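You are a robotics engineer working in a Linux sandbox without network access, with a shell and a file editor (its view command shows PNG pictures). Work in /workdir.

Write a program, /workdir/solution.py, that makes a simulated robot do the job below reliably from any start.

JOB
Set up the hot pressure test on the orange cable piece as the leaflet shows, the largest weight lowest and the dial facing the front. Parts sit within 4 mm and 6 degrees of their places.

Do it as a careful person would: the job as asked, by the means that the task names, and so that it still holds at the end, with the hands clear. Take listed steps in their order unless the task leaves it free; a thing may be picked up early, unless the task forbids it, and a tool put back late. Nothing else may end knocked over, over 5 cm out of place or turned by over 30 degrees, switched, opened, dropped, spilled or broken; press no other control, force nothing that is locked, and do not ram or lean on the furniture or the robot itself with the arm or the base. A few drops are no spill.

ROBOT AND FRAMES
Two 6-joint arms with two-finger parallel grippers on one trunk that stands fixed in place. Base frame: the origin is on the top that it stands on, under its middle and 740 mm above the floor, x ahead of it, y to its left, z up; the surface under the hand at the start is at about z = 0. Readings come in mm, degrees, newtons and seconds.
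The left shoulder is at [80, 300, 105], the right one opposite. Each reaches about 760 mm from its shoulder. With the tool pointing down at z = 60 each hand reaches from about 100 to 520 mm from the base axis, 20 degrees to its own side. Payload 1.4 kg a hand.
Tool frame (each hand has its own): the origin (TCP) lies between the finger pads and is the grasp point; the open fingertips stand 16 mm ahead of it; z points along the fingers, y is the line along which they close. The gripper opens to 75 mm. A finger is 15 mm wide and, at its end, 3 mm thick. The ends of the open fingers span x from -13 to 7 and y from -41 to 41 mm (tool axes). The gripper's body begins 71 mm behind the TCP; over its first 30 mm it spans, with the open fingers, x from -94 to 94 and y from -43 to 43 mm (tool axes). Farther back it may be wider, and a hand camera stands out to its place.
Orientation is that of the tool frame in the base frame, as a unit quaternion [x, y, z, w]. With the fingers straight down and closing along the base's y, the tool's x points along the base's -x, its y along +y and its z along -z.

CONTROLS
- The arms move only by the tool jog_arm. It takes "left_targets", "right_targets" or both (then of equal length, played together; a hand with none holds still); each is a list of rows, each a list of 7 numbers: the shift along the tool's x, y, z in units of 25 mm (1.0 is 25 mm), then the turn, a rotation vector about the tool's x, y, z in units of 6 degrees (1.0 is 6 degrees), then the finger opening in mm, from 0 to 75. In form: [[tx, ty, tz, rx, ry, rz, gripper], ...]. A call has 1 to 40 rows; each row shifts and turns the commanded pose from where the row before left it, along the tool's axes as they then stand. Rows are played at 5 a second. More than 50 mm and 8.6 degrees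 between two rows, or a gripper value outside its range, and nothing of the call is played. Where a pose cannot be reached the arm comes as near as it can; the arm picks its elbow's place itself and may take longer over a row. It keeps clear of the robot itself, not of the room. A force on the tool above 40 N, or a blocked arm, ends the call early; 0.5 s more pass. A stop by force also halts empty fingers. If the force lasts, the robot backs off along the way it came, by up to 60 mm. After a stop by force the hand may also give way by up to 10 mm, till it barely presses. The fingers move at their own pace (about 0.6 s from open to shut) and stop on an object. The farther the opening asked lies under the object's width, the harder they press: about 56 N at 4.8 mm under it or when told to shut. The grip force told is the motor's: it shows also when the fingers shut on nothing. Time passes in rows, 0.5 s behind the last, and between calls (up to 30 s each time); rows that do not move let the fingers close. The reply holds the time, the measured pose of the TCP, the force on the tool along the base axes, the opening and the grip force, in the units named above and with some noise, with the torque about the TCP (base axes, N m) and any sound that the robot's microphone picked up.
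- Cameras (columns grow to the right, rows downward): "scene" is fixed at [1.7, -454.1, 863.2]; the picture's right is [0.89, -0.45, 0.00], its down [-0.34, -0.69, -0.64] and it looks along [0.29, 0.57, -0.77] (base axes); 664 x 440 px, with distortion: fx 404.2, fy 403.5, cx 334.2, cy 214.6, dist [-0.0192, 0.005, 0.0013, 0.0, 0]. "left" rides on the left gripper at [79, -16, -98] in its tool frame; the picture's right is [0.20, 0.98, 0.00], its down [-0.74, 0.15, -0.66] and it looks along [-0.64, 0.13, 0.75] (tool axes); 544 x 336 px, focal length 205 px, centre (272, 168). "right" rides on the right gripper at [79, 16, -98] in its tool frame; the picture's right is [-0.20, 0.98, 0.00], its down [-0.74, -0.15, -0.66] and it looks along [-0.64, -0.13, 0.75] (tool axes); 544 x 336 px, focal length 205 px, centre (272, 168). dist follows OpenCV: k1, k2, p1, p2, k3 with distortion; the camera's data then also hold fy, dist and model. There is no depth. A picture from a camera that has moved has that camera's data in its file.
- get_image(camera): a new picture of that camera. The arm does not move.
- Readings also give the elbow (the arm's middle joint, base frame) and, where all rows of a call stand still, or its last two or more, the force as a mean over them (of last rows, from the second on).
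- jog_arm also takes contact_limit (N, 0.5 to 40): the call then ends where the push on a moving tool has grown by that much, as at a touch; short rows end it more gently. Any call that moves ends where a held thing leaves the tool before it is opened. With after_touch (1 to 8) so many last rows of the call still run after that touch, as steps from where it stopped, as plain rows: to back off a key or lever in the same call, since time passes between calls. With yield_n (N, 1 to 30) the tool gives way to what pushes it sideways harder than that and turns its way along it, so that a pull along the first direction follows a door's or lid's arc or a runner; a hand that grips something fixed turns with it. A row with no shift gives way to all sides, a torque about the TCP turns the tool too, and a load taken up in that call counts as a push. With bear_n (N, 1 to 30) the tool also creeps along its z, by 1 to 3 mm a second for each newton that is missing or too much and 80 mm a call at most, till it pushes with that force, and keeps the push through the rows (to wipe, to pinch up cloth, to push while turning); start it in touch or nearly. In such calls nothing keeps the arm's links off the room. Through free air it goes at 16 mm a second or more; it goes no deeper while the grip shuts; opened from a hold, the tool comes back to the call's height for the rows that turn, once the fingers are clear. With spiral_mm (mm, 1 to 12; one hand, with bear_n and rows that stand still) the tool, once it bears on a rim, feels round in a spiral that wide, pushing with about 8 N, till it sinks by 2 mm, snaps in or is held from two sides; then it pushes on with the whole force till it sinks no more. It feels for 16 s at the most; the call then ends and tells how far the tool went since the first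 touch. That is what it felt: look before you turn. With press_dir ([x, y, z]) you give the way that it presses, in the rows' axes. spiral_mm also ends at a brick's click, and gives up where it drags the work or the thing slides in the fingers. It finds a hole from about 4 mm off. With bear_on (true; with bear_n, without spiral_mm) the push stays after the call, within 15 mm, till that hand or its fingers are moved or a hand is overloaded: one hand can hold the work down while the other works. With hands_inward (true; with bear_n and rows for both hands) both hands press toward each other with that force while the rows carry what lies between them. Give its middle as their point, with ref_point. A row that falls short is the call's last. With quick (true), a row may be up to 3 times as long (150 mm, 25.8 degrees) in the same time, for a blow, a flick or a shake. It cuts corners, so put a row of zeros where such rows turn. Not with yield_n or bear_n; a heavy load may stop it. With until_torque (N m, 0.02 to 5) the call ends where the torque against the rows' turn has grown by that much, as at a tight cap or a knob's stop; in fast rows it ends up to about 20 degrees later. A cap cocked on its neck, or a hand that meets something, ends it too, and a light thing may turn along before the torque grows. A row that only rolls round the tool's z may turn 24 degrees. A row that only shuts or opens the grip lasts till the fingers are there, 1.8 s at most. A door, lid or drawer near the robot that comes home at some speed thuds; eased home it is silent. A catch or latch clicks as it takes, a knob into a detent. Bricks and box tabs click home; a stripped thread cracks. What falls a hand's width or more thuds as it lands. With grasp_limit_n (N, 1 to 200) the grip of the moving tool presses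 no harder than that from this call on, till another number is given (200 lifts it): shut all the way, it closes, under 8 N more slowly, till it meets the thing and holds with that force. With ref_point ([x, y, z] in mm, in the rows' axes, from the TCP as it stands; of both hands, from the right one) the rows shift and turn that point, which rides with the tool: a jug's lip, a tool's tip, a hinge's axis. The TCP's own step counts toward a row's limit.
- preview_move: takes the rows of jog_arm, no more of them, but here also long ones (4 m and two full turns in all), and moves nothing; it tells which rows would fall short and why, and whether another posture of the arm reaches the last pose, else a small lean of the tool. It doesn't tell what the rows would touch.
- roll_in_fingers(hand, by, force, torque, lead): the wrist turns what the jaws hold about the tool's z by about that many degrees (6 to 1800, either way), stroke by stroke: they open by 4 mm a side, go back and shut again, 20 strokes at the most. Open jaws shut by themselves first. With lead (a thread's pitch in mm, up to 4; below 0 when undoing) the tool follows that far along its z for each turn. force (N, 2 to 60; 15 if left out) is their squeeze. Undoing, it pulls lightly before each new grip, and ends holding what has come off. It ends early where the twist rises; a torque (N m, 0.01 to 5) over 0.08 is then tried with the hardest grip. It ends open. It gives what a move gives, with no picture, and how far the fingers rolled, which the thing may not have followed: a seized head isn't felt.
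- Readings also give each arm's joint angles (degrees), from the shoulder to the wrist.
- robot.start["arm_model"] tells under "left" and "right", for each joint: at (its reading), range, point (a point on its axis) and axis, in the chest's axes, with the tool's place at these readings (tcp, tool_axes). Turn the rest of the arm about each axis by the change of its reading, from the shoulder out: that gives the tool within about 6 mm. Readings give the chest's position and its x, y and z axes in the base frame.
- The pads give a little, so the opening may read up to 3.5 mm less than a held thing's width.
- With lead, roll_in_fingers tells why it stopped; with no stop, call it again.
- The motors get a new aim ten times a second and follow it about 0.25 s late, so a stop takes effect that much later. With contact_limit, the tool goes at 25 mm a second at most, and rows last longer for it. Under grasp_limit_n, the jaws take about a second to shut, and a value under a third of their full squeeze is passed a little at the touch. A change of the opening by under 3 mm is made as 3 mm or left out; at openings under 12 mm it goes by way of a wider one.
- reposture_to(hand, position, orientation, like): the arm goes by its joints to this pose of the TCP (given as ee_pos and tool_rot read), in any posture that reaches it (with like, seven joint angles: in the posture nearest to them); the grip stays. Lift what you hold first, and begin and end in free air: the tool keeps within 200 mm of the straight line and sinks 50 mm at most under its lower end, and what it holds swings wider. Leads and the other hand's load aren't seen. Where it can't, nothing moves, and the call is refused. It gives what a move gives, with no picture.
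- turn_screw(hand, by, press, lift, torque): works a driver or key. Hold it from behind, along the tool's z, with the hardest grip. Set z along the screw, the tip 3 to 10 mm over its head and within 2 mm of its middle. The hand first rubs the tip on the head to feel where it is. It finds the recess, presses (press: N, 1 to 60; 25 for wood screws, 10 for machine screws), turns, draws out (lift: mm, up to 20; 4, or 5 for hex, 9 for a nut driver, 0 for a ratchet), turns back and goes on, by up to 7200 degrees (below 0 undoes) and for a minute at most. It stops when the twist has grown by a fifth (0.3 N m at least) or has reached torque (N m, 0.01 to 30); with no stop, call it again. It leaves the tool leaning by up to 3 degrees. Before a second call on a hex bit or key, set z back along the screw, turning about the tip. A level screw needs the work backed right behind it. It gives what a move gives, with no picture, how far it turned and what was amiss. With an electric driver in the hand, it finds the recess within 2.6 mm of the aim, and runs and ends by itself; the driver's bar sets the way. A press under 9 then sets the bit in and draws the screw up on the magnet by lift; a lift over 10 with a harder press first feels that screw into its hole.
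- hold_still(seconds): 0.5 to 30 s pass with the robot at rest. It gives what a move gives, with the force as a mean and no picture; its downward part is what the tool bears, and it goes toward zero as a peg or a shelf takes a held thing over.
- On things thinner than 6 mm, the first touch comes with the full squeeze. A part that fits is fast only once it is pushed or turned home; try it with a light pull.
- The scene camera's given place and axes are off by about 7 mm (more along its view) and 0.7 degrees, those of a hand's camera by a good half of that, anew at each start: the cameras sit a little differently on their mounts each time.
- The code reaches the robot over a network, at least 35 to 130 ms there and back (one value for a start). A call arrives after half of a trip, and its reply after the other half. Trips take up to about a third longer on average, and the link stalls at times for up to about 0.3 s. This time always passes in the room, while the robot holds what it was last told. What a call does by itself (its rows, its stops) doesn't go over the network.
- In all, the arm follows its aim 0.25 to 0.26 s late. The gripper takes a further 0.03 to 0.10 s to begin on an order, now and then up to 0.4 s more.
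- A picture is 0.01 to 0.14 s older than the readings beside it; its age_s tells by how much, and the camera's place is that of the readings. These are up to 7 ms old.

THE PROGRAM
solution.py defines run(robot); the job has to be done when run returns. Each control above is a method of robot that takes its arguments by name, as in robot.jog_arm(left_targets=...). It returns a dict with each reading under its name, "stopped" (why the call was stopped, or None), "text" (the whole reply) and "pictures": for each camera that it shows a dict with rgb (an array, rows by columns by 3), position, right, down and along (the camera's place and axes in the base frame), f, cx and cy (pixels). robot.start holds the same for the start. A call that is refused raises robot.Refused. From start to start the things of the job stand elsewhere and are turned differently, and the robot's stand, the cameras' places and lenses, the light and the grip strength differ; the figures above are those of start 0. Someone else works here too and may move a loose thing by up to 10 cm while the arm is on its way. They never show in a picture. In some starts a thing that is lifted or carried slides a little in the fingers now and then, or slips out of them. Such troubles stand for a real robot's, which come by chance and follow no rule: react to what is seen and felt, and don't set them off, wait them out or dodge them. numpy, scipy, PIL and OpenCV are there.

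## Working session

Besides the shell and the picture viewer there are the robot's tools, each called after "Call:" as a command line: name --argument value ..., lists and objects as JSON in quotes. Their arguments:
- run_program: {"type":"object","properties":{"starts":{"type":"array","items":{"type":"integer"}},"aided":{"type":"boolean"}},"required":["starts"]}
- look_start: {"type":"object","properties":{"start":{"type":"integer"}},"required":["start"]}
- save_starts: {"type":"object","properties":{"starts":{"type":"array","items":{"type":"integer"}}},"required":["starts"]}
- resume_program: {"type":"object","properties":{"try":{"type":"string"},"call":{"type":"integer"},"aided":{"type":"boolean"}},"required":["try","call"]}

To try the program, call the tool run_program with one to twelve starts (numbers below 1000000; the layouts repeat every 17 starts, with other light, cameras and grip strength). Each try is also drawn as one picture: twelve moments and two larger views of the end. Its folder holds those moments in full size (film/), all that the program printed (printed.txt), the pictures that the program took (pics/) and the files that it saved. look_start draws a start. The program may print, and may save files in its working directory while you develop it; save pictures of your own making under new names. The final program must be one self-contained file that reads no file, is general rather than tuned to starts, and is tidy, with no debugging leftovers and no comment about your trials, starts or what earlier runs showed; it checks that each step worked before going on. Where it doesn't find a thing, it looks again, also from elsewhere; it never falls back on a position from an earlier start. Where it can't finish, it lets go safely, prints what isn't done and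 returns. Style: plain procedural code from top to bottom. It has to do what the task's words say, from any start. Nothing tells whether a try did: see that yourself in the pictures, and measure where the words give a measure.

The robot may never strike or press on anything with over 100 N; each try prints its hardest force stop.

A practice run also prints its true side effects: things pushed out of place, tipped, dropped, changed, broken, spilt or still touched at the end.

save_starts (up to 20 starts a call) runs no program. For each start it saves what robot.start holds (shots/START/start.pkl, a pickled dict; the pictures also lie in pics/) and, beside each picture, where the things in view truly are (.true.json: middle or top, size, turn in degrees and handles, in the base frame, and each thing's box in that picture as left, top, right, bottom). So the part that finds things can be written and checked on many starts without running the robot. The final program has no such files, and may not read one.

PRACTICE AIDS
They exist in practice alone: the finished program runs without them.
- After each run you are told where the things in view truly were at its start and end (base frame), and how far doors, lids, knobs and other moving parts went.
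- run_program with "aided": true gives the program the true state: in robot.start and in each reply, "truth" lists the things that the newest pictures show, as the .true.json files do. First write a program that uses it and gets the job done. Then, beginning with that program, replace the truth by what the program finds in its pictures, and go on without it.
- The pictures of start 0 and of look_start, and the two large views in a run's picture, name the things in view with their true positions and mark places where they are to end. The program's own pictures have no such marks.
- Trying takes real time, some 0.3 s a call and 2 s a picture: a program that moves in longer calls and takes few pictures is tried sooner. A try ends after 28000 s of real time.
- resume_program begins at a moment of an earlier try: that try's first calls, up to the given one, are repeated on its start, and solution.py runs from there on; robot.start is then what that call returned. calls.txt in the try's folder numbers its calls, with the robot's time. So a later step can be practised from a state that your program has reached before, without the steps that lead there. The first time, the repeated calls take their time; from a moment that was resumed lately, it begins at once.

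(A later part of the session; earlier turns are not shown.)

```bash
cd /workdir; cat src/c_move.py
```

```text
# ---------------------------------------------------------------- keeping clear

OTHER = {'left': 'right', 'right': 'left'}
SKIN = {name: np.vstack([outline(shape, np.array(eye), 12)[0] for eye in ([900, 0, 900], [0, 900, 900])])
        for name, shape in SHAPES.items()}
TUCKED = np.array([0, -22, 90, 86, 0, 0.])
MIDDLE = np.array([200, 0, 0])
# The room round its feet and its pole that the robot will not enter.
KEEP_OFF = [[post(-20, 0, 900, 36, ROBOT), post(-20, 0, 105, 52, ROBOT)]] + [
    [cylinder([60, y, 0], [60, y, 135], 62, ROBOT), cylinder([60, y, 0], [60, y, 180], 50, ROBOT),
     box((24, 96), (y - 108, y + 108), (0, 58), ROBOT)] for y in (-300, 300)]


def hand_balls(hand, gap):
    """Balls (x, y, z, radius) that make up a hand, in its tool frame."""
    balls = []
    for z in (16.5, 11, 5, *range(-3, -68, -9)):
        far, near, thick = (np.interp(-z, -FINGER[:, 0], FINGER[:, k]) for k in (1, 2, 3))
        balls += [[x, side * (gap / 2 + y), z, 0] for x in np.linspace(far, near, int((near - far) / 12) + 2)
                  for side in (-1, 1) for y in (0, np.interp(x, [far, near], [min(thick, 14), thick]))]
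    wide = max(gap / 2 + 12, 36)
    balls += [[x, y, -82, 15] for x in np.linspace(-80, -6, 6) for y in np.linspace(-wide, wide, 6)]
    balls += [[-44, 0, z, 34] for z in (-115, -140, -165)]
    lens = camera_seat(hand)[:3] @ [0, 0, -12, 1]
    return np.array(balls + [[*p, 7] for p in np.linspace([-12, 0, -112], lens, 9)] + [[*lens, 19]])


def spine(hand, q):
    """Points along an arm from its elbow to its fingers, for each set of joint angles."""
    at = [(arm_foot(hand) @ f)[..., None, :3, 3] for f in links(q)[1:]]
    share = np.arange(4)[:, None] / 4
    return np.concatenate([a + share * (b - a) for a, b in zip(at, at[1:])] + at[-1:], -2)


def clearance(hand, q, gap, ignore=(), floor=0):
    """How far an arm and its load stay from all else, for each set of joint angles. Fingertips may go lower."""
    balls = hand_balls(hand, gap)
    tips = np.flatnonzero(balls[:, 2] > 10)
    for name in set(borne_by(hand)) - set(ignore):
        points = carry(inverse(pose_of(hand)) @ pose_of(name), SKIN[name])
        balls = np.vstack([balls, np.c_[points, np.zeros(len(points))]])
    points = np.concatenate([carry(true_tool(hand, q), balls[:, :3]), spine(hand, q)[:, :8]], 1)
    points[:, tips, 2] += 6
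    # The leaflet leans back, so there is more room higher up.
    inward = unit((MIDDLE - points) * [1, 1, 0]) * np.minimum(points[..., 2:] / 2.2, 45)
    space = np.maximum(ROOM['space'][cells_of(points)], ROOM['space'][cells_of(points + inward)])
    gaps = np.minimum(points[..., 2] - floor, space + 10)
    obstacles = [(SHAPES[name], pose_of(name)) for name in THINGS
                 if name not in ignore and THINGS[name]['on'] != hand]
    obstacles += [(shape, np.eye(4)) for shape in KEEP_OFF]
    if OTHER[hand] not in ignore:
        obstacles += [(arm_shape(OTHER[hand]), np.eye(4)), (hand_shape(75), pose_of(OTHER[hand]))]
    low, high = points.min(1), points.max(1)
    for shape, pose in obstacles:
        ends = carry(pose, corners(shape))
        start, end = ends.min(0) - 65, ends.max(0) + 65
        rows = np.flatnonzero(((high > start) & (low < end)).all(1))
        row, column = np.nonzero(((points[rows] > start) & (points[rows] < end)).all(2))
        near = rows[row], column
        local = carry(inverse(pose), points[near])
        gaps[near] = np.min([gaps[near]] + [distance(solid, local) for solid in shape], 0)
    return (gaps - np.r_[balls[:, 3], np.full(8, 42)]).min(1)


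def joint_line(hand, start, end, pace):
    """Joint angles from start (left out) to end, so that the hand goes by pace mm at most."""
    travel = np.linalg.norm(np.diff(spine(hand, np.linspace(start, end, 5)), axis=0), axis=2).sum(0).max()
    count = int(max(travel, 3 * np.abs(end - start)[3:].sum()) / pace) + 1
    return np.linspace(start, end, count + 1)[1:]


def raised(hand, q):
    """This posture, and some with the hand higher up and nearer to the arm's foot."""
    inward = -turn('z', q[0])[:3, 0]
    steps = np.array([up * np.array([0, 0, 1]) + back * inward for up in (45, 100, 170) for back in (0, 70, 150)])
    options = np.clip(joint_angles(frame(steps) @ links(q)[-1]), LOWEST + 3, HIGHEST - 3)
    return [q, *options[np.isfinite(options).all(1)]]


def route(hand, goal, floor=0):
    """Joint angles at the corners of the clearest short way to the goal, or None."""
    start, gap = ARMS[hand]['q'], ARMS[hand]['gap']
    least = min(clearance(hand, np.array([start, goal]), gap, floor=floor).min() - 1, 8)

    def cost(a, b):
        room = clearance(hand, joint_line(hand, a, b, 14), gap, floor=floor)
        return np.sum(1 + (40 / np.maximum(room, 2)) ** 3) if room.min() > least else np.inf

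    firsts = [(q, cost(start, q) if k else 0) for k, q in enumerate(raised(hand, start))]
    lasts = [(q, cost(q, goal) if k else 0) for k, q in enumerate(raised(hand, goal))]
    options = [(there + back, len(joint_line(hand, a, b, 14)), a, b) for a, there in firsts for b, back in lasts]
    best, way = np.inf, None
    for ends, length, a, b in sorted(options, key=lambda option: option[0] + option[1]):
        if ends + 1.5 * length < best:
            total = ends + cost(a, b)
            if total < best:
                best, way = total, [a, b, goal]
    return way


# ---------------------------------------------------------------- moving

# For friction each joint trails its command: by LEAD times the way it has gone, and by PLAY at most.
LEAD = np.array([.6, 1.5, .9, .6, .7, .8])
PLAY = np.array([.2, .5, .45, .42, .4, .2])
ROW_UNITS = np.array([25, 25, 25, 6, 6, 6])


def jog(robot, hand, commands):
    """Send commanded poses as rows. False if the robot stopped on the way or fell short of the last."""
    arm = ARMS[hand]
    for first in range(0, len(commands), 40):
        chain = np.array([arm['command'], *commands[first:first + 40]])
        steps = step_between(np.eye(4), inverse(chain[:-1]) @ chain[1:]) / ROW_UNITS
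        reply = robot.jog_arm(**{hand + '_targets': np.c_[steps, np.full(len(steps), arm['opening'])].tolist()})
        take_readings(reply)
        arm['command'] = chain[-1]
        if reply['stopped']:
            print(f'The {hand} arm stopped: {reply["stopped"]}')
            arm.update(command=arm['reading'], doubt=1)
            return False
    return 'out of reach' not in reply['text'] or np.linalg.norm(step_between(chain[-1], arm['reading'])[:3]) < 5


def follow(robot, hand, path, free=True):
    """Go through these joint angles, leading each joint by its play. In free air, learn from where it ends."""
    arm = ARMS[hand]
    lead, aims = np.zeros(6), []
    for before, q in zip([arm['q'], *path], path):
        lead = np.clip(lead + LEAD * (q - before), -PLAY, PLAY)
        aims.append(q + lead)
    commands = [arm['command']]
    for pose in arm_foot(hand) @ links(np.array(aims))[-1]:
        commands += list(straight(commands[-1], pose, 45, 8))
    if not jog(robot, hand, commands[1:] + commands[-1:]):
        return False
    if free:
        off = np.linalg.norm(step_between(arm_foot(hand) @ links(path[-1])[-1], arm['reading'])[:3])
        if off > 6 and np.linalg.norm(arm['force']) > 10:
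            print(f'The {hand} arm has met something.')
            return False
        doubt = arm.get('doubt', 0.3)
        error = np.clip(arm['q'] - path[-1], -2, 2)
        arm.update(command=arm_foot(hand) @ links(aims[-1] + doubt * error)[-1], doubt=max(0.3, 0.6 * doubt))
    return True


def grip(robot, hand, opening):
    opening = float(np.clip(opening, 0, 75))
    if opening == 0 or opening != ARMS[hand]['opening']:
        ARMS[hand]['opening'] = opening
        jog(robot, hand, [ARMS[hand]['command']] * 4)


def slide(robot, hand, tool, pace=8, free=True):
    """Move the tool on a straight line."""
    path = angles_for(hand, straight(pose_of(hand), tool, pace, pace / 3))
    if not np.isfinite(path).all():
        return False
    return follow(robot, hand, np.clip(path, LOWEST, HIGHEST), free)


def settle(robot, hand, tool, tolerance, point=(0, 0, 0)):
    """Correct until this point of the tool is within tolerance of its aim; height counts for less."""
    def miss():
        return np.linalg.norm((carry(tool, [point]) - carry(pose_of(hand), [point])) * [1, 1, 0.5])

    for _ in range(6):
        if miss() > tolerance and not slide(robot, hand, tool):
            return False
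    return miss() < tolerance + 1.5


def travel(robot, hand, goal, floor=0):
    """Take an arm to these joint angles by a clear way."""
    way = route(hand, goal, floor)
    if way is None:
        return False
    path = np.vstack([joint_line(hand, a, b, 22) for a, b in zip([ARMS[hand]['q'], *way], way)])
    return follow(robot, hand, path)


def make_room(robot, hand, postures, floor=0):
    """Fold the other arm away if it stands near these postures of this one."""
    other = OTHER[hand]
    needed = spine(hand, postures).reshape(-1, 3)
    options = np.vstack([ARMS[other]['q'], TUCKED + np.outer(np.arange(-100, 101, 20), [1, 0, 0, 0, 0, 0])])
    apart = np.linalg.norm(spine(other, options)[:, :, None] - needed, axis=3).min((1, 2))
    if apart[0] > 240:
        return
    merit = np.minimum(apart, 380) - 0.3 * np.abs(options[:, 0])
    merit -= 6 * np.maximum(60 - clearance(other, options, ARMS[other]['gap'], [hand], floor), 0)
    for k in np.argsort(-merit)[:4]:
        if k == 0 or travel(robot, other, options[k], floor):
            return


def go(robot, hand, goal, floor=0):
    if not joint_room(goal) > -1:
        return False
    make_room(robot, hand, np.linspace(ARMS[hand]['q'], goal, 6), floor)
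    return travel(robot, hand, goal, floor)


def rise(robot, hand):
    """Lift a hand straight up from its first pose, leaning it no more than its wrist needs."""
    start, swing = ARMS[hand]['reading'], ARMS[hand]['q'][0]
    leans = turn('z', swing) @ turn('y', -np.arange(45)) @ turn('z', -swing)
    path = []
    for up in np.arange(8, 232 - start[2, 3], 8):
        options = joint_angles(inverse(arm_foot(hand)) @ frame(start[:3, 3] + [0, 0, up], (leans @ start)[:, :3, :3]))
        path.append(options[np.argmax(joint_room(options) > 1.5)])
    follow(robot, hand, path)


# ---------------------------------------------------------------- looking

def look(robot, hand):
    """Take a picture with this hand and learn from it."""
    picture = robot.get_image(camera=hand)['pictures'][hand]
    note_tool(hand, camera_reading(picture) @ inverse(ARMS[hand]['seat']))
    return interpret(hand, picture['rgb'])


def viewpoints(hand, random, count=1200):
    """Joint angles of random postures that hold the camera over the top."""
    swing, out, up, lean, aside, roll = random.uniform([-125, 120, 140, -5, -45, -100], [125, 470, 340, 65, 45, 100],
                                                       (count, 6)).T
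    tools = turn('z', swing) @ shift(out, 0, up) @ turn('y', -lean) @ turn('x', aside) @ DOWN @ turn('z', roll)
    q = joint_angles(tools)
    return q[joint_room(q) > 3]


def view_gains(hand, q, interest):
    """How much of the interesting ground the camera would show, beside its own fingers."""
    cells = interest[::4, ::4] > 0.01
    seen = carry(inverse(true_tool(hand, q) @ camera_seat(hand)), GRID[::4, ::4][cells])
    across, along = np.moveaxis(seen[..., :2] / np.maximum(seen[..., 2:], 1), -1, 0)
    shown = (np.abs(across) < 1.15) & (along > -0.7) & (along < -0.05) & (seen[..., 2] > 50)
    return (shown * ramp(np.linalg.norm(seen, axis=2), 560, 400)) @ interest[::4, ::4][cells]


def explore(robot, wanted, interest, views):
    """Look from one new place after another, over the ground of most interest, until the wanted things are known."""
    random = np.random.default_rng(int(ROOM['looks'].sum()))
    for _ in range(views):
        if set(wanted) <= set(present()):
            break
        floor = 0 if set(NAMES) <= set(THINGS) else 80 if set(RODS) <= set(THINGS) else 165
        ground = interest * ROOM['unseen'] * (1 + 30 * ROOM['leads']) * ramp(ROOM['space'], -250, 0)
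        options = []
        for hand in SIDE:
            q = viewpoints(hand, random)
            gains = view_gains(hand, q, ground / ground.max()) / (1 + np.abs(q - ARMS[hand]['q']).sum(1) / 500)
            gains *= clearance(hand, q, ARMS[hand]['gap'], [OTHER[hand]], floor) > 45
            options += [(gains[k], hand, q[k]) for k in np.argsort(-gains)[:3] if gains[k] > 0]
        for _, hand, q in sorted(options, key=lambda option: -option[0]):
            if go(robot, hand, q, floor):
                look(robot, hand)
                break
    return set(wanted) <= set(present())


def watch(robot, hand, spot):
    """Bring the other hand's camera to see this spot from above and from the side of this hand's view."""
    other = OTHER[hand]
    q = viewpoints(other, np.random.default_rng(int(ROOM['looks'].sum())), 12000)
    cameras = true_tool(other, q) @ camera_seat(other)
    seen = carry(inverse(cameras), spot + np.array([[0, 0, 0], [0, 0, 30], [0, 0, -15]]))
    across, along = (seen[:, 0, :2] / np.maximum(seen[:, 0, 2:], 1)).T
    sight, first = unit(spot - cameras[:, :3, 3]), unit((spot - camera_of(hand)[:3, 3]) * [1, 1, 0])
    gains = (np.abs(across) < 0.8) * (along > -0.55) * (along < -0.15) * ramp(-sight[:, 2], 0.15, 0.4)
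    gains *= (1.1 - (sight @ first) ** 2) * (1 - sight[:, 2] ** 4) / np.maximum(np.linalg.norm(seen[:, 0], axis=1), 220) ** 2
    best = np.argsort(-gains)[:min(np.count_nonzero(gains), 150)]
    for k in best[clearance(other, q[best], ARMS[other]['gap']) > 50] if len(best) else ():
        back = inverse(cameras[k])
        robot_parts = [(hand_shape(ARMS[hand]['gap']), back @ pose_of(hand), 5), (FRAMEWORK + arm_shape(hand), back, 8)]
        if (cast(robot_parts, seen[k])[0] > 1).all() and travel(robot, other, q[k]):
            trace('watch', seen[k, 0], sight[k], first)  # dev
            return True
    return False
```

```bash
cd /workdir; cat src/d_job.py | head -c 29000
```

```text
# ---------------------------------------------------------------- grasps and seats

def grasps(point, azimuths, leans, width, best_lean, room=None, extra=0):
    """Tool poses that pinch a thing at this point. room is how far below it the fingertips may go."""
    table = []
    for azimuth in azimuths:
        for lean in leans:
            cos, sin = np.cos(np.radians(lean)), np.sin(np.radians(lean))
            depths, aside = (0, 5, 9, 12.5), 0
            if room is not None:
                aside = np.clip(lean / 8, -3, 3)
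                depths = [max(16.5 + ((6.5 - abs(aside)) * abs(sin) - room) / cos, 0)]
            for depth in depths:
                pose = shift(*point) @ turn('z', azimuth) @ turn('y', -lean) @ DOWN @ shift(-aside, 0, -depth)
                table.append((pose, width, extra + ((lean - best_lean) / 25) ** 2 + 0.3 * depth * (room is None)))
    return table


ROUND, HALVES = turn('z', np.arange(0, 360, 15)), turn('z', np.array([0, 180]))
THICKNESS = dict(zip(WEIGHTS, (12, 9.5, 8)))
GRASPS = {
    'cable': [grasp for x in (-39, 39) for grasp in grasps((x, 0, 0), [0], range(-30, 61, 15), 22, 15)],
    'yoke': grasps((0, 0, 60), range(0, 180, 15), range(-105, 106, 15), 10, 20),
    'bridge': grasps((0, 0, 6), [0], range(-45, 46, 9), 24, 10, 5)
    + grasps((0, 0, 17), range(0, 180, 15), range(-36, 37, 9), 17, 10, 4, 4),
    'gauge': grasps((0, 0, 21), [-90, 90], range(-130, 131, 10), 53, 50)
    + grasps((0, 0, 21), [0, 180], range(0, 101, 10), 20, 50),
}
GRASPS.update({name: grasps((0, 0, 100), [0], range(-110, 111, 10), 12, 20)
               + grasps((0, 0, 75), [0], range(40, 111, 10), 12, 20) for name in RODS})
GRASPS.update({name: grasps((0, 0, THICKNESS[name] / 2), [0], range(-30, 41, 5), width, 5, THICKNESS[name] / 2 - 1)
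               for name, width in zip(WEIGHTS, (52, 42, 32))})
# The turns that leave a thing as it was.
SAME = {name: ROUND for name in RODS + WEIGHTS}
SAME.update(yoke=HALVES, bridge=HALVES, gauge=ROUND[:1],
            cable=(HALVES[:, None] @ turn('x', np.arange(0, 360, 15))).reshape(-1, 4, 4))
# In the leaflet's order: the height of each part's seat, and how far above it the part first meets its guides.
SEATS = {'outer rod': (14.5, 27), 'inner rod': (14.5, 27), 'cable': (45.6, 9), 'yoke': (56.5, 106.5),
         'large weight': (80, 51), 'medium weight': (92, 39), 'small weight': (101.7, 29.5),
         'bridge': (149, 18), 'gauge': (185, 40)}
GUIDES = dict(zip(SEATS, ['base'] * 3 + [RODS[0]] + ['yoke'] * 3 + [RODS[0], 'bridge']))
SOCKETS = {}


def seat_of(name):
    """Where a part belongs. The dial faces the side of the base that has the label."""
    yaw = 90 if name == 'cable' else 180 if name == 'gauge' and ROOM['front'] < 0 else 0
    return pose_of('base') @ shift(SOCKETS.get(name, 0), 0, SEATS[name][0]) @ turn('z', yaw)


def foot_of(name, pose):
    """The point of a part at this pose that goes into its guides first."""
    return pose[:3] @ [0, 0, -54 * (name == 'gauge'), 1]


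def mouth_of(name):
    """Where a part has to be as it first meets what guides it."""
    pose = seat_of(name) @ shift(z=SEATS[name][1])
    if name in ('yoke', 'bridge'):
        tops = np.array([pose_of(rod)[:3] @ [0, 0, 153, 1] for rod in RODS])
        x, y, _ = (tops[1] - tops[0]) @ pose[:3, :3]
        pose = frame(tops.mean(0), pose[:3, :3]) @ turn('z', np.degrees(np.arctan(y / x)))
        return pose @ shift(z=-4.5 if name == 'yoke' else -0.5)
    if name in WEIGHTS:
        return frame(pose_of('yoke')[:3] @ [0, 0, 74.5, 1], pose[:3, :3])
    if name == 'gauge':
        return frame(pose_of('bridge')[:3] @ [0, 0, 22, 1], pose[:3, :3]) @ shift(z=54)
    return pose


def most_like(name, pose, model):
    """Of the poses in which a thing is just as in this one, the one that is turned most like the model."""
    spins = SAME[name]
    if len(spins) > 2:
        spins = (HALVES[:, None] @ turn('x' if name == 'cable' else 'z', np.arange(360))).reshape(-1, 4, 4)
    return (pose @ spins)[np.linalg.norm(step_between(model, pose @ spins)[:, 3:], axis=1).argmin()]


def seated(name):
    """Whether a part was seen to stand in its place. Guides leave less play than the camera's error."""
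    if name not in present() or THINGS[name]['on'] != 'base':
        return False
    off = step_between(most_like(name, seat_of(name), pose_of(name)), pose_of(name))
    trace('seated?', name, off)  # dev
    return (np.hypot(*off[:2]) < (3 if name == 'cable' else 4.5) and off[2] < 4.5
            and np.hypot(*off[3:5]) < 6 and abs(off[5]) < 3.5)


# ---------------------------------------------------------------- planning

# Postures in which something went wrong, to be shunned from then on.
SETBACKS = {hand: np.zeros((0, 6)) for hand in SIDE}
# The points of a hand that are the first to meet the top.
OUTPOSTS = np.array([[x, y, z] for x, z in ((0, 16), (-94, -66), (95, -98)) for y in (-16, 16)], float)


def note_setback(hand, tool):
    SETBACKS[hand] = np.vstack([SETBACKS[hand], np.nan_to_num(angles_for(hand, tool))])


def rate(hand, name, tools, gap, lift):
    """Merit of taking or leaving a thing with the tool at these poses; below 0 it can't be done."""
    shape = tools.shape[:-2]
    tools, gap = tools.reshape(-1, 4, 4), np.broadcast_to(gap, shape).ravel()
    merit = np.full(len(tools), -99.)
    rows = np.flatnonzero((tools[:, 2, 2] < 0.2) & (carry(tools, OUTPOSTS)[..., 2].min(1) > -5))
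    rows = rows[joint_room(angles_for(hand, tools[rows])) > 1]
    if not len(rows):
        return merit.reshape(shape)
    q = angles_for(hand, np.stack([tools[rows] @ shift(z=-back) for back in (0, 20, 45)]
                                  + [shift(z=lift * share) @ tools[rows] for share in (0.5, 1)], 1))
    room = joint_room(q).min(1)
    for width in np.unique(gap):
        able = np.flatnonzero((gap[rows] == width) & (room > 1))
        for some in (able[k:k + 400] for k in range(0, len(able), 400)):
            clear = clearance(hand, q[some].reshape(-1, 6), width, [name, OTHER[hand]]).reshape(-1, 5)
            clear = (clear - [0, 1, 2, 2, 2]).min(1)
            strain = np.maximum(55 - q[some, :, 2].min(1), 0) / 8 + np.abs(q[some, 0, 4]) / 30
            ease = 30 - 60 / np.clip(clear, 2.5, 30) - strain - 12 / np.minimum(room[some], 12)
            setbacks = (np.abs(q[some, :1] - SETBACKS[hand]).max(2) < 14).sum(1)
            merit[rows[some]] = np.where(clear > 2.5, np.maximum(ease, 0.1) - 9 * setbacks, clear - 10)
    return merit.reshape(shape)


@cache
def grasp_table(name):
    """The grasps in which the open hand clears the thing. A narrow miss or a poor view of its foot costs extra."""
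    table = []
    for grasp, width, cost in GRASPS[name]:
        balls = hand_balls('left', min(width + 20, 75))
        points = carry(grasp @ shift(z=-np.array([0, 20, 45])), balls[:, :3])
        room = (np.min([distance(solid, points) for solid in SHAPES[name]], 0) - balls[:, 3]).min()
        _, along, depth = foot_of(name, inverse(grasp @ camera_seat('left')))
        if room > (0.5 if name == 'bridge' else 4):
            table.append((grasp, width, cost + 3 * max(4 - room, 0) + 10 * ramp(abs(along) / max(depth, 1), 0.5, 0.8)))
    return table


def lift_of(name, on, pose):
    """How far a thing at this pose has to go straight up to be free of this bearer."""
    if on == 'base':
        return seat_of(name)[2, 3] + SEATS[name][1] + 12 - pose[2, 3]
    return 52 if on == 'holder' else 30


def opening_for(width, on):
    return np.minimum(np.add(width, 10 if on == 'base' else 20), 75)


def rate_grasps(hand, name, poses, on, tools, widths, costs):
    """Merit of each of these grasps, for the thing at each of these poses."""
    merit = rate(hand, name, poses[:, None] @ np.array(tools), opening_for(widths, on), lift_of(name, on, poses[0]))
    return np.where(merit > 0, 30 + merit - np.array(costs) / 2, -999)


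def ways_to_hold(name, pose, on, handicap=0):
    """The ways to hold a thing at this pose, each with its merit, hand, tool pose in the thing and width."""
    tools, widths, costs = zip(*grasp_table(name))
    ways = []
    for hand in SIDE:
        merit = rate_grasps(hand, name, pose @ SAME[name], on, tools, widths, costs)
        ways += [dict(merit=merit[:, k].max() - handicap, hand=hand, grasp=SAME[name][merit[:, k].argmax()] @ tools[k],
                      width=widths[k], cost=costs[k], pose=pose) for k in np.flatnonzero(merit.max(0) > 0)]
    return ways


def best_ways(name, ways, poses, on):
    """For each pose, the best of these ways to hold a thing that serves there too: merit, index and spin."""
    spins = SAME[name]
    merit = np.full((len(poses) * len(spins), len(ways) + 1), -999.)
    for hand in SIDE:
        own = [k for k, way in enumerate(ways) if way['hand'] == hand]
        if own:
            there, *grasps = ([ways[k][key] for k in own] for key in ('merit', 'grasp', 'width', 'cost'))
            merit[:, own] = there + rate_grasps(hand, name, (poses[:, None] @ spins).reshape(-1, 4, 4), on, *grasps)
    merit = merit.reshape(len(poses), -1)
    spin, index = np.divmod(merit.argmax(1), len(ways) + 1)
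    return merit.max(1), index, spins[spin]


def free_poses(name):
    """Poses in which a thing can be laid down on clear green top, at spots spread over both arms' reach."""
    room = np.minimum(np.minimum(ROOM['space'] - 25, FOOT_DISTANCE - 100), np.hypot(GRID[..., 0] + 20, GRID[..., 1]) - 70)
    for other in set(THINGS) - {name}:
        local = carry(inverse(pose_of(other)), GRID + [0, 0, 8])
        room = np.minimum(room, np.min([distance(solid, local) for solid in SHAPES[other]], 0))
    ends = corners(SHAPES[name])
    middle = (ends.min(0) + ends.max(0)) / 2
    room -= np.linalg.norm(ends - middle, axis=1).max() + 12
    room[(FOOT_DISTANCE > 430) | (cv2.blur(np.float32(ROOM['green'] > 0), (9, 9)) < 0.6)] = 0
    poses = []
    for _ in range(10):
        spot = GRID.reshape(-1, 3)[(np.minimum(room, 45) * (1 - np.abs(FOOT_DISTANCE - 300) / 600)).argmax()]
        if room.max() > 0:
            for lie in {'yoke': LIES[name][1:], 'gauge': LIES[name], 'cable': LIES[name][1:]}.get(name, LIES[name][:1]):
                lie = frame(-(lie[:3] @ [*middle, 1]) * [1, 1, 0]) @ lie
                poses += list(frame(spot) @ ROUND[::24 if name in WEIGHTS else 2] @ lie)
        room[np.linalg.norm(GRID - spot, axis=2) < 110] = 0
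    return np.reshape(poses, (-1, 4, 4))


def assorted(ways):
    """The best few ways of each hand, and some of the others."""
    hands = [sorted((way for way in ways if way['hand'] == hand), key=lambda way: -way['merit']) for hand in SIDE]
    return [way for own in hands for way in own[:3] + own[3::len(own) // 12 + 1]]


def ways_to_finish(name):
    """The ways to hold a part in its seat. If need be, a weight slides the last bit by itself, and the gauge
    goes in askew and is turned from there."""
    ways = ways_to_hold(name, seat_of(name), 'base')
    if name in WEIGHTS:
        ways += ways_to_hold(name, shift(z=9) @ seat_of(name), 'base', 12)
    if name == 'gauge':
        askew = seat_of(name) @ ROUND[2:-1]
        for pose, merit in zip(askew, best_ways(name, assorted(ways), askew, 'base')[0]):
            if merit > 0:
                ways += ways_to_hold(name, pose, 'base', 18 + max(105 - merit, 0))
    return ways


def plan(name):
    """A hand, grasp and width to take a part with, and the pose and bearer to bring it to.

    That is its seat if one grasp serves well at both ends, and else a place on the top to grasp it anew."""
    pose, on, finals, step = pose_of(name), THINGS[name]['on'], ways_to_finish(name), None
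    (best,), (index,), (spin,) = best_ways(name, finals, pose[None], on)
    trace('direct', name, len(finals), best)  # dev
    if best > 0:
        way = finals[index]
        step = way['hand'], spin @ way['grasp'], way['width'], way['pose'], 'base'
    if best < 80 and finals and len(poses := free_poses(name)):
        ways = assorted(ways_to_hold(name, pose, on))
        there, choice, _ = best_ways(name, ways, poses, None)
        onward = best_ways(name, assorted(finals), poses, None)[0]
        halfway = np.random.uniform(20, 25, len(poses)) + 10 * ramp(np.linalg.norm(poses[:, :3, 3] - MIDDLE, axis=1), 500, 0)
        merit = np.minimum(there, np.maximum(onward, halfway))
        k = (merit + 0.2 * np.maximum(there, onward)).argmax()
        trace('via', there[k], onward[k], poses[k][:3, 3])  # dev
        if merit[k] > max(best, 0) + 15:
            way = ways[choice[k]]
            step = way['hand'], way['grasp'], way['width'], poses[k], None
    return step


# ---------------------------------------------------------------- handling

def attach(name, on, pose, spread, pivot):
    """Put a thing on a new bearer. Its spread holds for shifts along and turns about the pivot's axes."""
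    put(name, on, pose, np.zeros(6))
    slopes = step_between(pose, pivot @ nudge(0.01 * np.diag(spread)) @ inverse(pivot) @ pose) / 0.01
    COVARIANCE[SLOT[name], SLOT[name]] = slopes.T @ slopes


def backed_off(hand, tool, gap, ignore):
    """The tool drawn back along its z as far as is free, up to 75 mm."""
    poses = tool @ shift(z=-np.arange(20, 76, 5))
    q = angles_for(hand, poses)
    free = joint_room(q) > 1
    free[free] = clearance(hand, q[free], gap, ignore) > 3
    return poses[max(np.append(free, False).argmin() - 1, 0)]


def find(robot, name):
    """See to it that a thing's place is known: look where it was last, then everywhere and for any way of lying."""
    if name in present():
        return True
    ROOM['unseen'][:] = 1
    if name in THINGS:
        explore(robot, [name], ramp(np.linalg.norm(GRID - pose_of(name)[:3, 3] * [1, 1, 0], axis=2), 260, 40) ** 2, 5)
    if not explore(robot, [name], WITHIN_REACH, 10):
        ROOM['dropped'] = True
    return explore(robot, [name], WITHIN_REACH, 15)


def approach(robot, name, hand, grasp):
    """Bring the open fingers round a thing. False if it is not where it was, or they don't get there."""
    planned = pose_of(name)
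    for final in (False, True):
        look(robot, hand)
        pose = most_like(name, pose_of(name), planned)
        trace('pick', name, 'off', step_between(planned, pose), 'to go', step_between(pose_of(hand), pose @ grasp))  # dev
        off = step_between(planned @ grasp, pose @ grasp)
        if not (final or name in present()) or np.linalg.norm(off[:3]) > 12 or np.linalg.norm(off[3:]) > 12:
            return False
        if not ((final or slide(robot, hand, pose @ grasp @ shift(z=-20))) and settle(robot, hand, pose @ grasp, 1.3)):
            note_setback(hand, planned @ grasp)
            return False
    return True


def pick(robot, name, hand, grasp, width):
    """Grasp a thing. False if the fingers don't get hold of it."""
    planned, opening = pose_of(name) @ grasp, opening_for(width, THINGS[name]['on'])
    above = backed_off(hand, planned, opening, [OTHER[hand]])
    grip(robot, hand, opening)
    if not go(robot, hand, angles_for(hand, above)):
        note_setback(hand, planned)
        return False
    if approach(robot, name, hand, grasp):
        in_hand = inverse(pose_of(hand)) @ pose_of(name)
        grip(robot, hand, 0)
        trace('gap', ARMS[hand]['gap'], width)  # dev
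        if width - 5 < ARMS[hand]['gap'] < width + 2.5:
            attach(name, hand, in_hand, [1.2, 1.5, 1.2, 2, 3, 2], np.eye(4))
            ARMS[hand]['hold'] = ARMS[hand]['gap']
            return True
        grip(robot, hand, min(max(opening, ARMS[hand]['gap'] + 10), 75))
        note_setback(hand, planned)
        THINGS[name]['lost'] = True
    slide(robot, hand, above)
    return False


def holds(robot, name, hand):
    """Whether the thing is still in the fingers. If it has just slipped out, note where to look for it."""
    if THINGS[name]['on'] != hand:
        return False
    if ARMS[hand]['gap'] < ARMS[hand]['hold'] - 2:
        grip(robot, hand, 0)
        loosen(name, stray_spread(name))
        ARMS[hand]['hold'] = ARMS[hand]['gap']
    if ARMS[hand]['gap'] > 3.5:
        return True
    print(f'The {name} slipped out of the fingers.')
    pose, seat = pose_of(name), seat_of(name)
    if np.hypot(*(pose - seat)[:2, 3]) < 6:
        put(name, 'base', inverse(pose_of('base')) @ frame(seat[:3, 3], pose[:3, :3]), [1.5, 1.5, 3, 2, 2, 5])
    else:
        put(name, None, frame(pose[:3, 3] * [1, 1, 0]) @ LIES[name][-1], lying_spread(name))
    THINGS[name]['lost'] = ROOM['dropped'] = True
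    slide(robot, hand, backed_off(hand, pose_of(hand), 0, [name]))
    grip(robot, hand, 75 if clearance(hand, ARMS[hand]['q'][None], 75, [name])[0] > 10 else 20)
    look(robot, hand)
    return False


def let_go(robot, name, hand, on, pose, spread):
    """Ease the push, open the fingers, draw the hand back and see where the thing has stayed."""
    follow(robot, hand, [ARMS[hand]['q']], free=False)
    grip(robot, hand, opening_for(ARMS[hand]['gap'] + 1, on))
    pose = inverse(pose_of(on)) @ pose
    attach(name, on, pose, spread, frame(pose[:3, 3]))
    slide(robot, hand, backed_off(hand, pose_of(hand), ARMS[hand]['gap'], [name]))
    if look(robot, hand)['seen'].get(name) is False:
        THINGS[name]['lost'] = True


def tool_for(name, hand, pose):
    """The tool's pose that brings the held thing to this one."""
    return pose @ inverse(pose_of(name)) @ pose_of(hand)


def bring(robot, name, hand, pose):
    """Carry the held thing to this pose."""
    goal = np.clip(angles_for(hand, tool_for(name, hand, pose)), LOWEST + 2, HIGHEST - 2)
    arrived = go(robot, hand, goal)
    if not holds(robot, name, hand):
        return False
    loosen(name, 0.3 * stray_spread(name))
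    return arrived


def line_up(robot, name, hand, spin, eyes):
    """Line the held part up just over its guides, by these hands' cameras."""
    for up, tolerance, looks in ((10, 1.5, eyes[:-1]), (4, 0.6, eyes)):
        for eye in looks:
            look(robot, eye)
        off = step_between(mouth_of(name) @ spin, pose_of(name))
        trace('over', off)  # dev
        if 'base' not in present() or np.hypot(*off[:2]) > 30 or off[2] < 0:
            return False
        tool = tool_for(name, hand, shift(z=up) @ mouth_of(name) @ spin)
        if not settle(robot, hand, tool, tolerance, foot_of(name, inverse(pose_of(hand)) @ pose_of(name))):
            note_setback(hand, tool_for(name, hand, seat_of(name) @ spin))
            return False
    return True


def lower(robot, name, hand, pose, slack):
    """Lower the held thing to within slack of this pose. Friction holds a stretched arm back by several
    millimetres, so aim deeper until the thing gets there or the hand bears down on something."""
    deeper = 0
    for _ in range(4):
        moving = slide(robot, hand, tool_for(name, hand, shift(z=-deeper) @ pose), 4, free=False)
        lag = pose_of(name)[2, 3] - pose[2, 3]
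        trace('   lag', step_between(pose, pose_of(name))[:3], ARMS[hand]['force'])  # dev
        if not moving or lag < slack or ARMS[hand]['force'][2] > 4.5 or deeper + lag > 24:
            break
        deeper += min(lag, 6)
    return moving and lag < slack


def sink(robot, name, hand, spin, eyes, short):
    """Lower the lined-up part down its guides, to so far short of its seat. True if it can be let go."""
    way = mouth_of(name)[2, 3] - seat_of(name)[2, 3]
    for depth in np.arange(15, way - short - 6, 24):
        pose = moved(mouth_of(name), step_between(mouth_of(name), seat_of(name)) * depth / way) @ spin
        if not lower(robot, name, hand, pose, 5):
            return False
        if depth == 15 and len(eyes) > 1:
            look(robot, eyes[0])
            trace('   entered', foot_of(name, pose_of(name)) - foot_of(name, pose))  # dev
            if np.hypot(*(foot_of(name, pose_of(name)) - foot_of(name, pose))[:2]) > 5:
                return False
    for _ in range(2):
        lower(robot, name, hand, shift(z=short - 1) @ seat_of(name) @ spin, 2.5)
        look(robot, eyes[0])
        off = foot_of(name, pose_of(name)) - foot_of(name, seat_of(name))
        trace('down', step_between(seat_of(name) @ spin, pose_of(name)), ARMS[hand]['force'])  # dev
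        if off[2] < np.clip(way / 3, 3.5, 13):
            return np.hypot(*off[:2]) < 7
    return False


def lift_to(robot, name, hand, height):
    """Lift the held thing straight up until it is seen at this height, even if it slides in the fingers."""
    for _ in range(3):
        if pose_of(name)[2, 3] > height - 6 or not holds(robot, name, hand):
            break
        slide(robot, hand, shift(z=height - pose_of(name)[2, 3]) @ pose_of(hand), free=False)
        if holds(robot, name, hand):
            look(robot, hand)


def insert(robot, name, hand, goal):
    """Put the held part down its guides to the goal, turned in the handiest way, and let go of it."""
    short, spins = goal[2, 3] - seat_of(name)[2, 3], frame([0, 0, 0], (inverse(seat_of(name)) @ goal)[:3, :3]) @ SAME[name]
    for attempt in range(4):
        if not (holds(robot, name, hand) and find(robot, 'base')):
            return
        tools = tool_for(name, hand, shift(z=short) @ seat_of(name) @ spins)
        merit = rate(hand, name, tools, ARMS[hand]['gap'] + 10, lift_of(name, 'base', goal))
        spin = spins[merit.argmax()]
        trace('insert', name, 'merit', merit.max())  # dev
        if merit.max() < -9:
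            return
        if not bring(robot, name, hand, shift(z=24) @ mouth_of(name) @ spin):
            note_setback(hand, tools[merit.argmax()])
            continue
        in_view = look(robot, hand)['seen'].get(GUIDES[name]) and name != 'gauge'
        watched = (attempt or not in_view) and watch(robot, hand, foot_of(name, mouth_of(name)))
        eyes = [OTHER[hand], hand] if watched else [hand]
        down = line_up(robot, name, hand, spin, eyes) and sink(robot, name, hand, spin, eyes, short)
        for part in borne_by('base'):
            loosen(part, [0.4, 0.4, 0.2, 0.4, 0.4, 0.3])
        if not holds(robot, name, hand):
            return
        if down:
            pose = shift(z=seat_of(name)[2, 3] - pose_of(name)[2, 3]) @ pose_of(name)
            let_go(robot, name, hand, 'base', pose, [1.5, 1.5, 2, 1.5, 1.5, 2])
            return
        print(f'The {name} did not go in.')
        loosen(name, 0.5 * stray_spread(name))
        lift_to(robot, name, hand, mouth_of(name)[2, 3] + 20)
    note_setback(hand, tools[merit.argmax()])


def turn_gauge(robot, hand, goal):
    """Turn the held gauge about its stem in the bush, until its dial faces as at the goal, and let go of it."""
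    foot = pose_of('gauge')[:3, 3]
    for _ in range(3):
        arc = straight(frame(foot, pose_of('gauge')[:3, :3]), frame(foot, goal[:3, :3]), spin=2)
        path = angles_for(hand, tool_for('gauge', hand, arc))
        if joint_room(path).min() < 0 or not follow(robot, hand, path, free=False):
            note_setback(hand, pose_of(hand))
            break
        look(robot, hand)
        trace('turned', step_between(goal, pose_of('gauge')))  # dev
        if abs(step_between(goal, pose_of('gauge'))[5]) < 1.5:
            break
    let_go(robot, 'gauge', hand, 'base', pose_of('gauge'), [1, 1, 1, 1, 1, 3])


def lay_down(robot, name, hand, poses, on=None):
    """Put the held thing down at the handiest of these poses, if any is within reach."""
    poses = (poses[:, None] @ SAME[name]).reshape(-1, 4, 4)
    for _ in range(3):
        if not (len(poses) and holds(robot, name, hand)):
            return
        lift = lift_of(name, on, poses[0])
        merit = rate(hand, name, tool_for(name, hand, poses), ARMS[hand]['gap'] + 10, lift)
        pose = poses[merit.argmax()]
        trace('lay', name, merit.max(), pose[:3, 3])  # dev
        if merit.max() < -9:
            return
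        local = inverse(pose_of(on)) @ pose
        if bring(robot, name, hand, shift(z=lift + 10) @ pose):
            look(robot, hand)
            pose, foot = pose_of(on) @ local, (inverse(pose_of(hand)) @ pose_of(name))[:3, 3]
            if settle(robot, hand, tool_for(name, hand, shift(z=47 if on else 10) @ pose), 1.2, foot):
                lower(robot, name, hand, shift(z=-1) @ pose, 2.5)
            if holds(robot, name, hand) and pose_of(name)[2, 3] < pose[2, 3] + 8:
                let_go(robot, name, hand, on, pose, np.minimum(lying_spread(name), 4))
                return
        if holds(robot, name, hand):
            note_setback(hand, tool_for(name, hand, pose))
            lift_to(robot, name, hand, pose[2, 3] + lift)


# ---------------------------------------------------------------- the job

def survey(robot):
    """Raise both hands and look round until all things and the base's front are known."""
    set_up(robot.start)
    for hand in SIDE:
        interpret(hand, robot.start['pictures'][hand]['rgb'])
    for hand in SIDE:
        rise(robot, hand)
        look(robot, hand)
    explore(robot, NAMES, WITHIN_REACH, 25)
    trace('found', missing(), ROOM['front'])  # dev
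    if not (find(robot, 'base') and find(robot, RODS[0])):
        return False
    for _ in range(6):
        if abs(ROOM['front']) < 8:
            view_base(robot)
    nearer = 55 if (inverse(pose_of('base')) @ pose_of(RODS[0]))[0, 3] > 0 else -55
    SOCKETS.update(zip(RODS, (-nearer, nearer)))
    return True


def view_base(robot):
    """Look at the rig from a new place."""
    ROOM['unseen'][:] = 1
    explore(robot, [None], ramp(np.linalg.norm(GRID - pose_of('base')[:3, 3], axis=2), 130, 60), 1)


def move_part(robot, name, hand, grasp, width, goal, on):
    """Carry out one step of a plan. A part that can't be got to its goal is put back."""
    bearer, from_seat = THINGS[name]['on'], inverse(seat_of(name)) @ goal
    if not pick(robot, name, hand, grasp, width):
        return
    origin, goal = pose_of(name), seat_of(name) @ from_seat if on else goal
    if name == 'gauge' and on == 'base' and np.linalg.norm(step_between(goal, origin)[:3]) < 6:
        turn_gauge(robot, hand, goal)
        return
    lift_to(robot, name, hand, origin[2, 3] + lift_of(name, bearer, origin))
    if on == 'base':
        insert(robot, name, hand, goal)
    else:
        lay_down(robot, name, hand, goal[None])
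    if bearer != 'base':
        lay_down(robot, name, hand, origin[None], bearer)
    if THINGS[name]['on'] == hand:
        lay_down(robot, name, hand, free_poses(name))


def mount(robot, name):
    """Get one part into its place, grasping it anew as often as that takes."""
    for _ in range(12):
        if not (find(robot, 'base') and find(robot, name)) or THINGS[name]['on'] in ARMS:
            return False
        if seated(name):
            return True
        step = plan(name)
        if step is None:
            view_base(robot)
        else:
            trace('plan', name, step[0], step[2], step[4], 'lean', np.degrees(np.arccos(-(pose_of(name) @ step[1])[2, 2])))  # dev
            move_part(robot, name, *step)
    return seated(name)


def run(robot):
    try:
        if survey(robot) and all(mount(robot, name) for name in SEATS):
            view_base(robot)
    except robot.Refused as refusal:
        print('The robot refused a call:', refusal)
        for hand in SIDE:
            for name in borne_by(hand):
                lay_down(robot, name, hand, free_poses(name))
    for hand in SIDE:
        travel(robot, hand, TUCKED + [25 * SIDE[hand], 0, 0, 0, 0, 0])
    left = [name for name in SEATS if not seated(name)]
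    print('Not done: ' + ', '.join(left) + ' not in place.' if left else 'The test is set up.')
```

```bash
cd /workdir; sed -n 276,363p src/b_see.py; cat src/wrap.py; cat build.sh tr.sh; cat ed.py
```

```text
def cells_of(points):
    cells = np.clip(np.rint((points - GRID[0, 0])[..., :2] / 10), 0, np.array(HOME.shape) - 1).astype(int)
    return cells[..., 0], cells[..., 1]


def lying_spread(name):
    if name == 'yoke':
        return [40, 40, 4, 10, 10, 30]
    if name == 'cable':
        return [40, 40, 3, 1.5, 1.5, 30]
    if name in FIXTURES:
        return [40, 40, 0.3, 0.2, 0.2, 30]
    return [40, 40, 0.6, 0.8, 0.8, 30]


def filling(shape):
    """Points spread through each sizeable solid of a shape, with their colours."""
    random = np.random.default_rng(0)
    points, colours = [], []
    for solid in shape:
        ends = solid['corners']
        inside = random.uniform(ends.min(0), ends.max(0), (200, 3))
        inside = inside[distance(solid, inside) < -0.8][:int(np.ptp(ends, axis=0).max() / 4) + 5]
        points += list(inside)
        colours += [solid['colour']] * len(inside)
    return np.array(points), np.array(colours)


FILLING = {name: filling(shape) for name, shape in SHAPES.items()}


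def trust_floor(name, pose):
    """The least error of one picture's fit: larger along the view and for rough things."""
    sight, far = unit(pose[:3, 3]), np.linalg.norm(pose[:3, 3])
    floor = np.diag([(0.1 + far / 1500) ** 2] * 3 + [(0.2 + far / 1000) ** 2] * 3)
    floor[:3, :3] += np.outer(sight, sight) * (far * far / 2500 / np.ptp(corners(SHAPES[name]), axis=0).max() * 3) ** 2
    return floor * (4 if name in ('holder', 'rest', 'cable') else 1)


def expected_view(hand, name):
    return linearised(lambda state: inverse(camera_of(hand, state)) @ pose_of(name, state))


def missing():
    return [name for name in NAMES if name not in THINGS or THINGS[name]['lost']]


def present():
    gone = missing()
    return [name for name in NAMES if name not in gone and THINGS[name]['on'] not in gone]


def borne_by(bearer):
    return [name for name in THINGS if THINGS[name]['on'] == bearer]


def stray_spread(name):
    """How far a thing may have slid or been nudged on its bearer, unseen."""
    on = THINGS[name]['on']
    if on in ARMS:
        return np.array([5, 0.5, 5, 2, 10, 2])
    return np.array([1, 1, 3, 2, 2, 2]) if on else np.minimum(lying_spread(name), [7, 7, 2, 6, 6, 8])


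def displace(name, change):
    """Take a thing to lie otherwise than was thought, by this change in its own axes."""
    THINGS[name]['pose'] = moved(THINGS[name]['pose'], MEAN[SLOT[name]]) @ change
    MEAN[SLOT[name]] = 0
    loosen(name, stray_spread(name))


def strays(name, result):
    """Other ways in which a thing may lie, as changes in its own axes. A rod's flanks fit in all of them."""
    on, down, along = THINGS[name]['on'], -pose_of(name)[2, :3], np.array([0, -36, -18, 18, 36])
    if name in RODS and on not in FIXTURES and result['count'] > 25:
        return shift(z=along) if on else np.vstack([shift(z=along), shift(z=153 + along) @ turn('x', 180)])
    if result['score'] > 0.75 or result['count'] <= 25:
        return []
    if on:
        return frame(np.outer([0, -9, 9, 18] if on in ARMS else [0, -6, -12], down))
    if name == 'gauge':
        return shift(z=21) @ turn('y', np.arange(0, 360, 24)) @ shift(z=-21)
    return shift(along[:1 if name in WEIGHTS else None])


def check_slide(picture, name):
    """A slide hardly shows on a held rod's flanks, so find its spigot between the fingers."""
    hand, shade = picture['hand'], np.log(picture['soft'].mean(2) + 8)
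cd /workdir; cat src/?_*.py wrap.py $1 > solution.py; python -m py_compile solution.py
#!/bin/bash
# summary of a run's trace
for r in "$@"; do echo "== $r"; grep -E "plan |slipped|slid|did not|stopped|met some|flipped|Not done|Trace|lay " runs/$r/trace.txt | sed -E 's/\[([0-9]+) [0-9]+s\] +/\1:/; s/ weight//; s/ rod//; s/PRINT //; s/plan //; s/ [0-9]+ base lean / /; s/(\.[0-9])[0-9]+/\1/g; s/left/l/; s/right/r/; s/; the commanded.*//' | tr '\n' '|'; echo; done
import glob
def rep(old,new,count=1):
    hit=[f for f in glob.glob('/workdir/src/?_*.py') if old in open(f).read()]
    assert len(hit)==1,(len(hit),old[:70])
    s=open(hit[0]).read();assert count==0 or s.count(old)==count,(s.count(old),old[:70]);open(hit[0],'w').write(s.replace(old,new))
def func(name,new):
    import re
    for f in glob.glob('/workdir/src/?_*.py'):
        s=open(f).read();m=re.search(r'^def '+name+r'\(.*?(?=\n\n\n|\n*\Z)',s,re.S|re.M)
        if m: open(f,'w').write(s[:m.start()]+new.strip('\n')+s[m.end():] if new.strip() else s[:m.start()]+s[m.end():].lstrip('\n'));return
    raise KeyError(name)cat: src/wrap.py: No such file or directory
```

```bash
cd /workdir; cat runs/016_start6/printed.txt | head -20; cat runs/016_start6/trace.txt | cut -c1-220 | head -80
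```

```text
Not done: outer rod, inner rod, cable, yoke, large weight, medium weight, small weight, bridge, gauge not in place.
[0 2s]    look 0 l bri+98/143 yok+74/74
[0 2s]    look 1 r res+81/299 cab+98/102
[2 2s]    look 2 l bri+99/108
[4 3s]    look 3 r res+84/106 cab+98/39
[6 5s]    look 4 r res?44/43 bas+65/231 lar+81/44 med+85/43 sma+93/33
[8 6s]       gauge flipped 0.05 15.4
[8 7s]    look 5 r bas+59/90 res+97/20 med+79/47 gau+70/115
[10 8s]    look 6 r res+89/182 cab+98/89 sma+75/24
[12 9s]    look 7 r bas+84/159 res+87/131 cab+80/84 sma+77/40
[14 10s]    look 8 r res+78/115 cab+75/78 lar+91/22 sma+78/37
[17 11s]    look 9 l res+88/106 cab+81/68 lar+98/17 sma+98/28
[19 11s]    look 10 l res+86/124 cab+88/72
[22 12s]    look 11 r bas+97/31 res+89/149 cab+83/87
[24 13s]    look 12 r res+87/118 cab+83/82 lar+97/15 sma+82/36
[26 14s]    look 13 r res+85/144 cab+75/70 lar+65/30 sma+98/33
[28 14s]    look 14 r res+89/120 cab+81/55 lar+98/44 sma+85/39
[30 15s]    look 15 r bas+82/58 res+90/108 cab+91/78
[32 16s]    look 16 l res+85/110 cab+81/64 sma+98/28
[35 17s]    look 17 r bas+82/46 res+89/162 cab+99/80 lar+77/53 sma+98/34
[37 18s]    look 18 r res+74/121 cab+77/66 lar+90/25 sma+80/32
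[39 18s]    look 19 r bas+78/127 res+87/118 cab+85/80
[41 19s]    look 20 r bas+80/181 res+89/161 cab+84/91 med+93/15 sma+87/19 gau+73/106
[43 20s]    look 21 r bas+89/55 res+90/131 cab+79/89
[45 21s]    look 22 r bas+83/86 res+86/106 cab+65/94 lar+79/26 sma+74/37
[47 22s]    look 23 r res+90/131 cab+84/78 sma+73/35
[49 23s]    look 24 r res+90/115 cab+82/74 lar+75/51 sma+78/34
[51 24s]    look 25 r bas+87/71 res+87/130 cab+92/79
[53 24s]    look 26 r res+97/119 cab+98/51
[55 25s]    look 27 r bas+89/22 res+92/136 cab+96/81 sma+73/28 gau+69/72
[57 26s]    look 28 r res+88/135 cab+82/90 sma+98/24
[57 26s] found ['holder', 'outer rod', 'inner rod'] 148.2
[59 27s]    look 29 r res+82/156 cab+77/81 sma+92/37
[61 28s]    look 30 r res+90/176 cab+99/71 sma+85/37
[63 29s]    look 31 r res+88/136 cab+74/81 lar+70/37 sma+84/37
[65 30s]    look 32 r bas+93/17 res+89/128 cab+81/82 sma+73/35
[67 30s]    look 33 r res+88/127 cab+85/76 lar+77/20 sma+97/35
[69 31s]    look 34 r res+88/132 cab+76/79 sma+63/18
[71 32s]    look 35 r res+90/134 cab+86/91 sma+96/37
[73 33s]    look 36 r res+82/116 cab+76/63 lar+92/40 sma+76/29
[75 34s]    look 37 r bas+72/192 res+90/149 cab+83/84 gau+86/18
[77 35s]    look 38 r res+90/171 cab+99/74 sma+77/30
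[79 37s]    look 39 r res+85/184 cab+77/71 lar+58/29 sma+98/39
[81 38s]    look 40 r bas+83/117 res+82/107 cab+91/83 lar+95/22 sma+85/30 gau+79/86
[83 39s]    look 41 r res+88/131 cab+79/76
[85 40s]    look 42 r res+88/119 cab+79/80 lar+98/33 sma+80/37
[87 42s]    look 43 r res+90/132 cab+78/81
[89 43s]    look 44 r bas+96/29 res+87/124 cab+76/81 lar+84/15 sma+78/41
[91 44s]    look 45 r res+88/126 cab+89/73
[93 45s]    look 46 r bas+98/28 res+77/110 cab+79/51 lar+93/49 sma+72/33
[95 46s]    look 47 r res+77/130 cab+77/72 lar+93/49 sma+77/35
[97 47s]    look 48 r res+90/153 cab+77/87
[99 48s]    look 49 r bas+92/88 res+90/150 cab+87/83
[101 49s]    look 50 r res+87/137 cab+76/84 sma+98/19
[103 50s]    look 51 r res+86/133 cab+82/79
[105 51s]    look 52 r res+85/115 cab+79/64 lar+84/31 sma+81/34
[107 52s]    look 53 r res+78/107 cab+76/88
[109 53s] PRINT Not done: outer rod, inner rod, cable, yoke, large weight, medium weight, small weight, bridge, gauge not in place.
[109 53s] end
```

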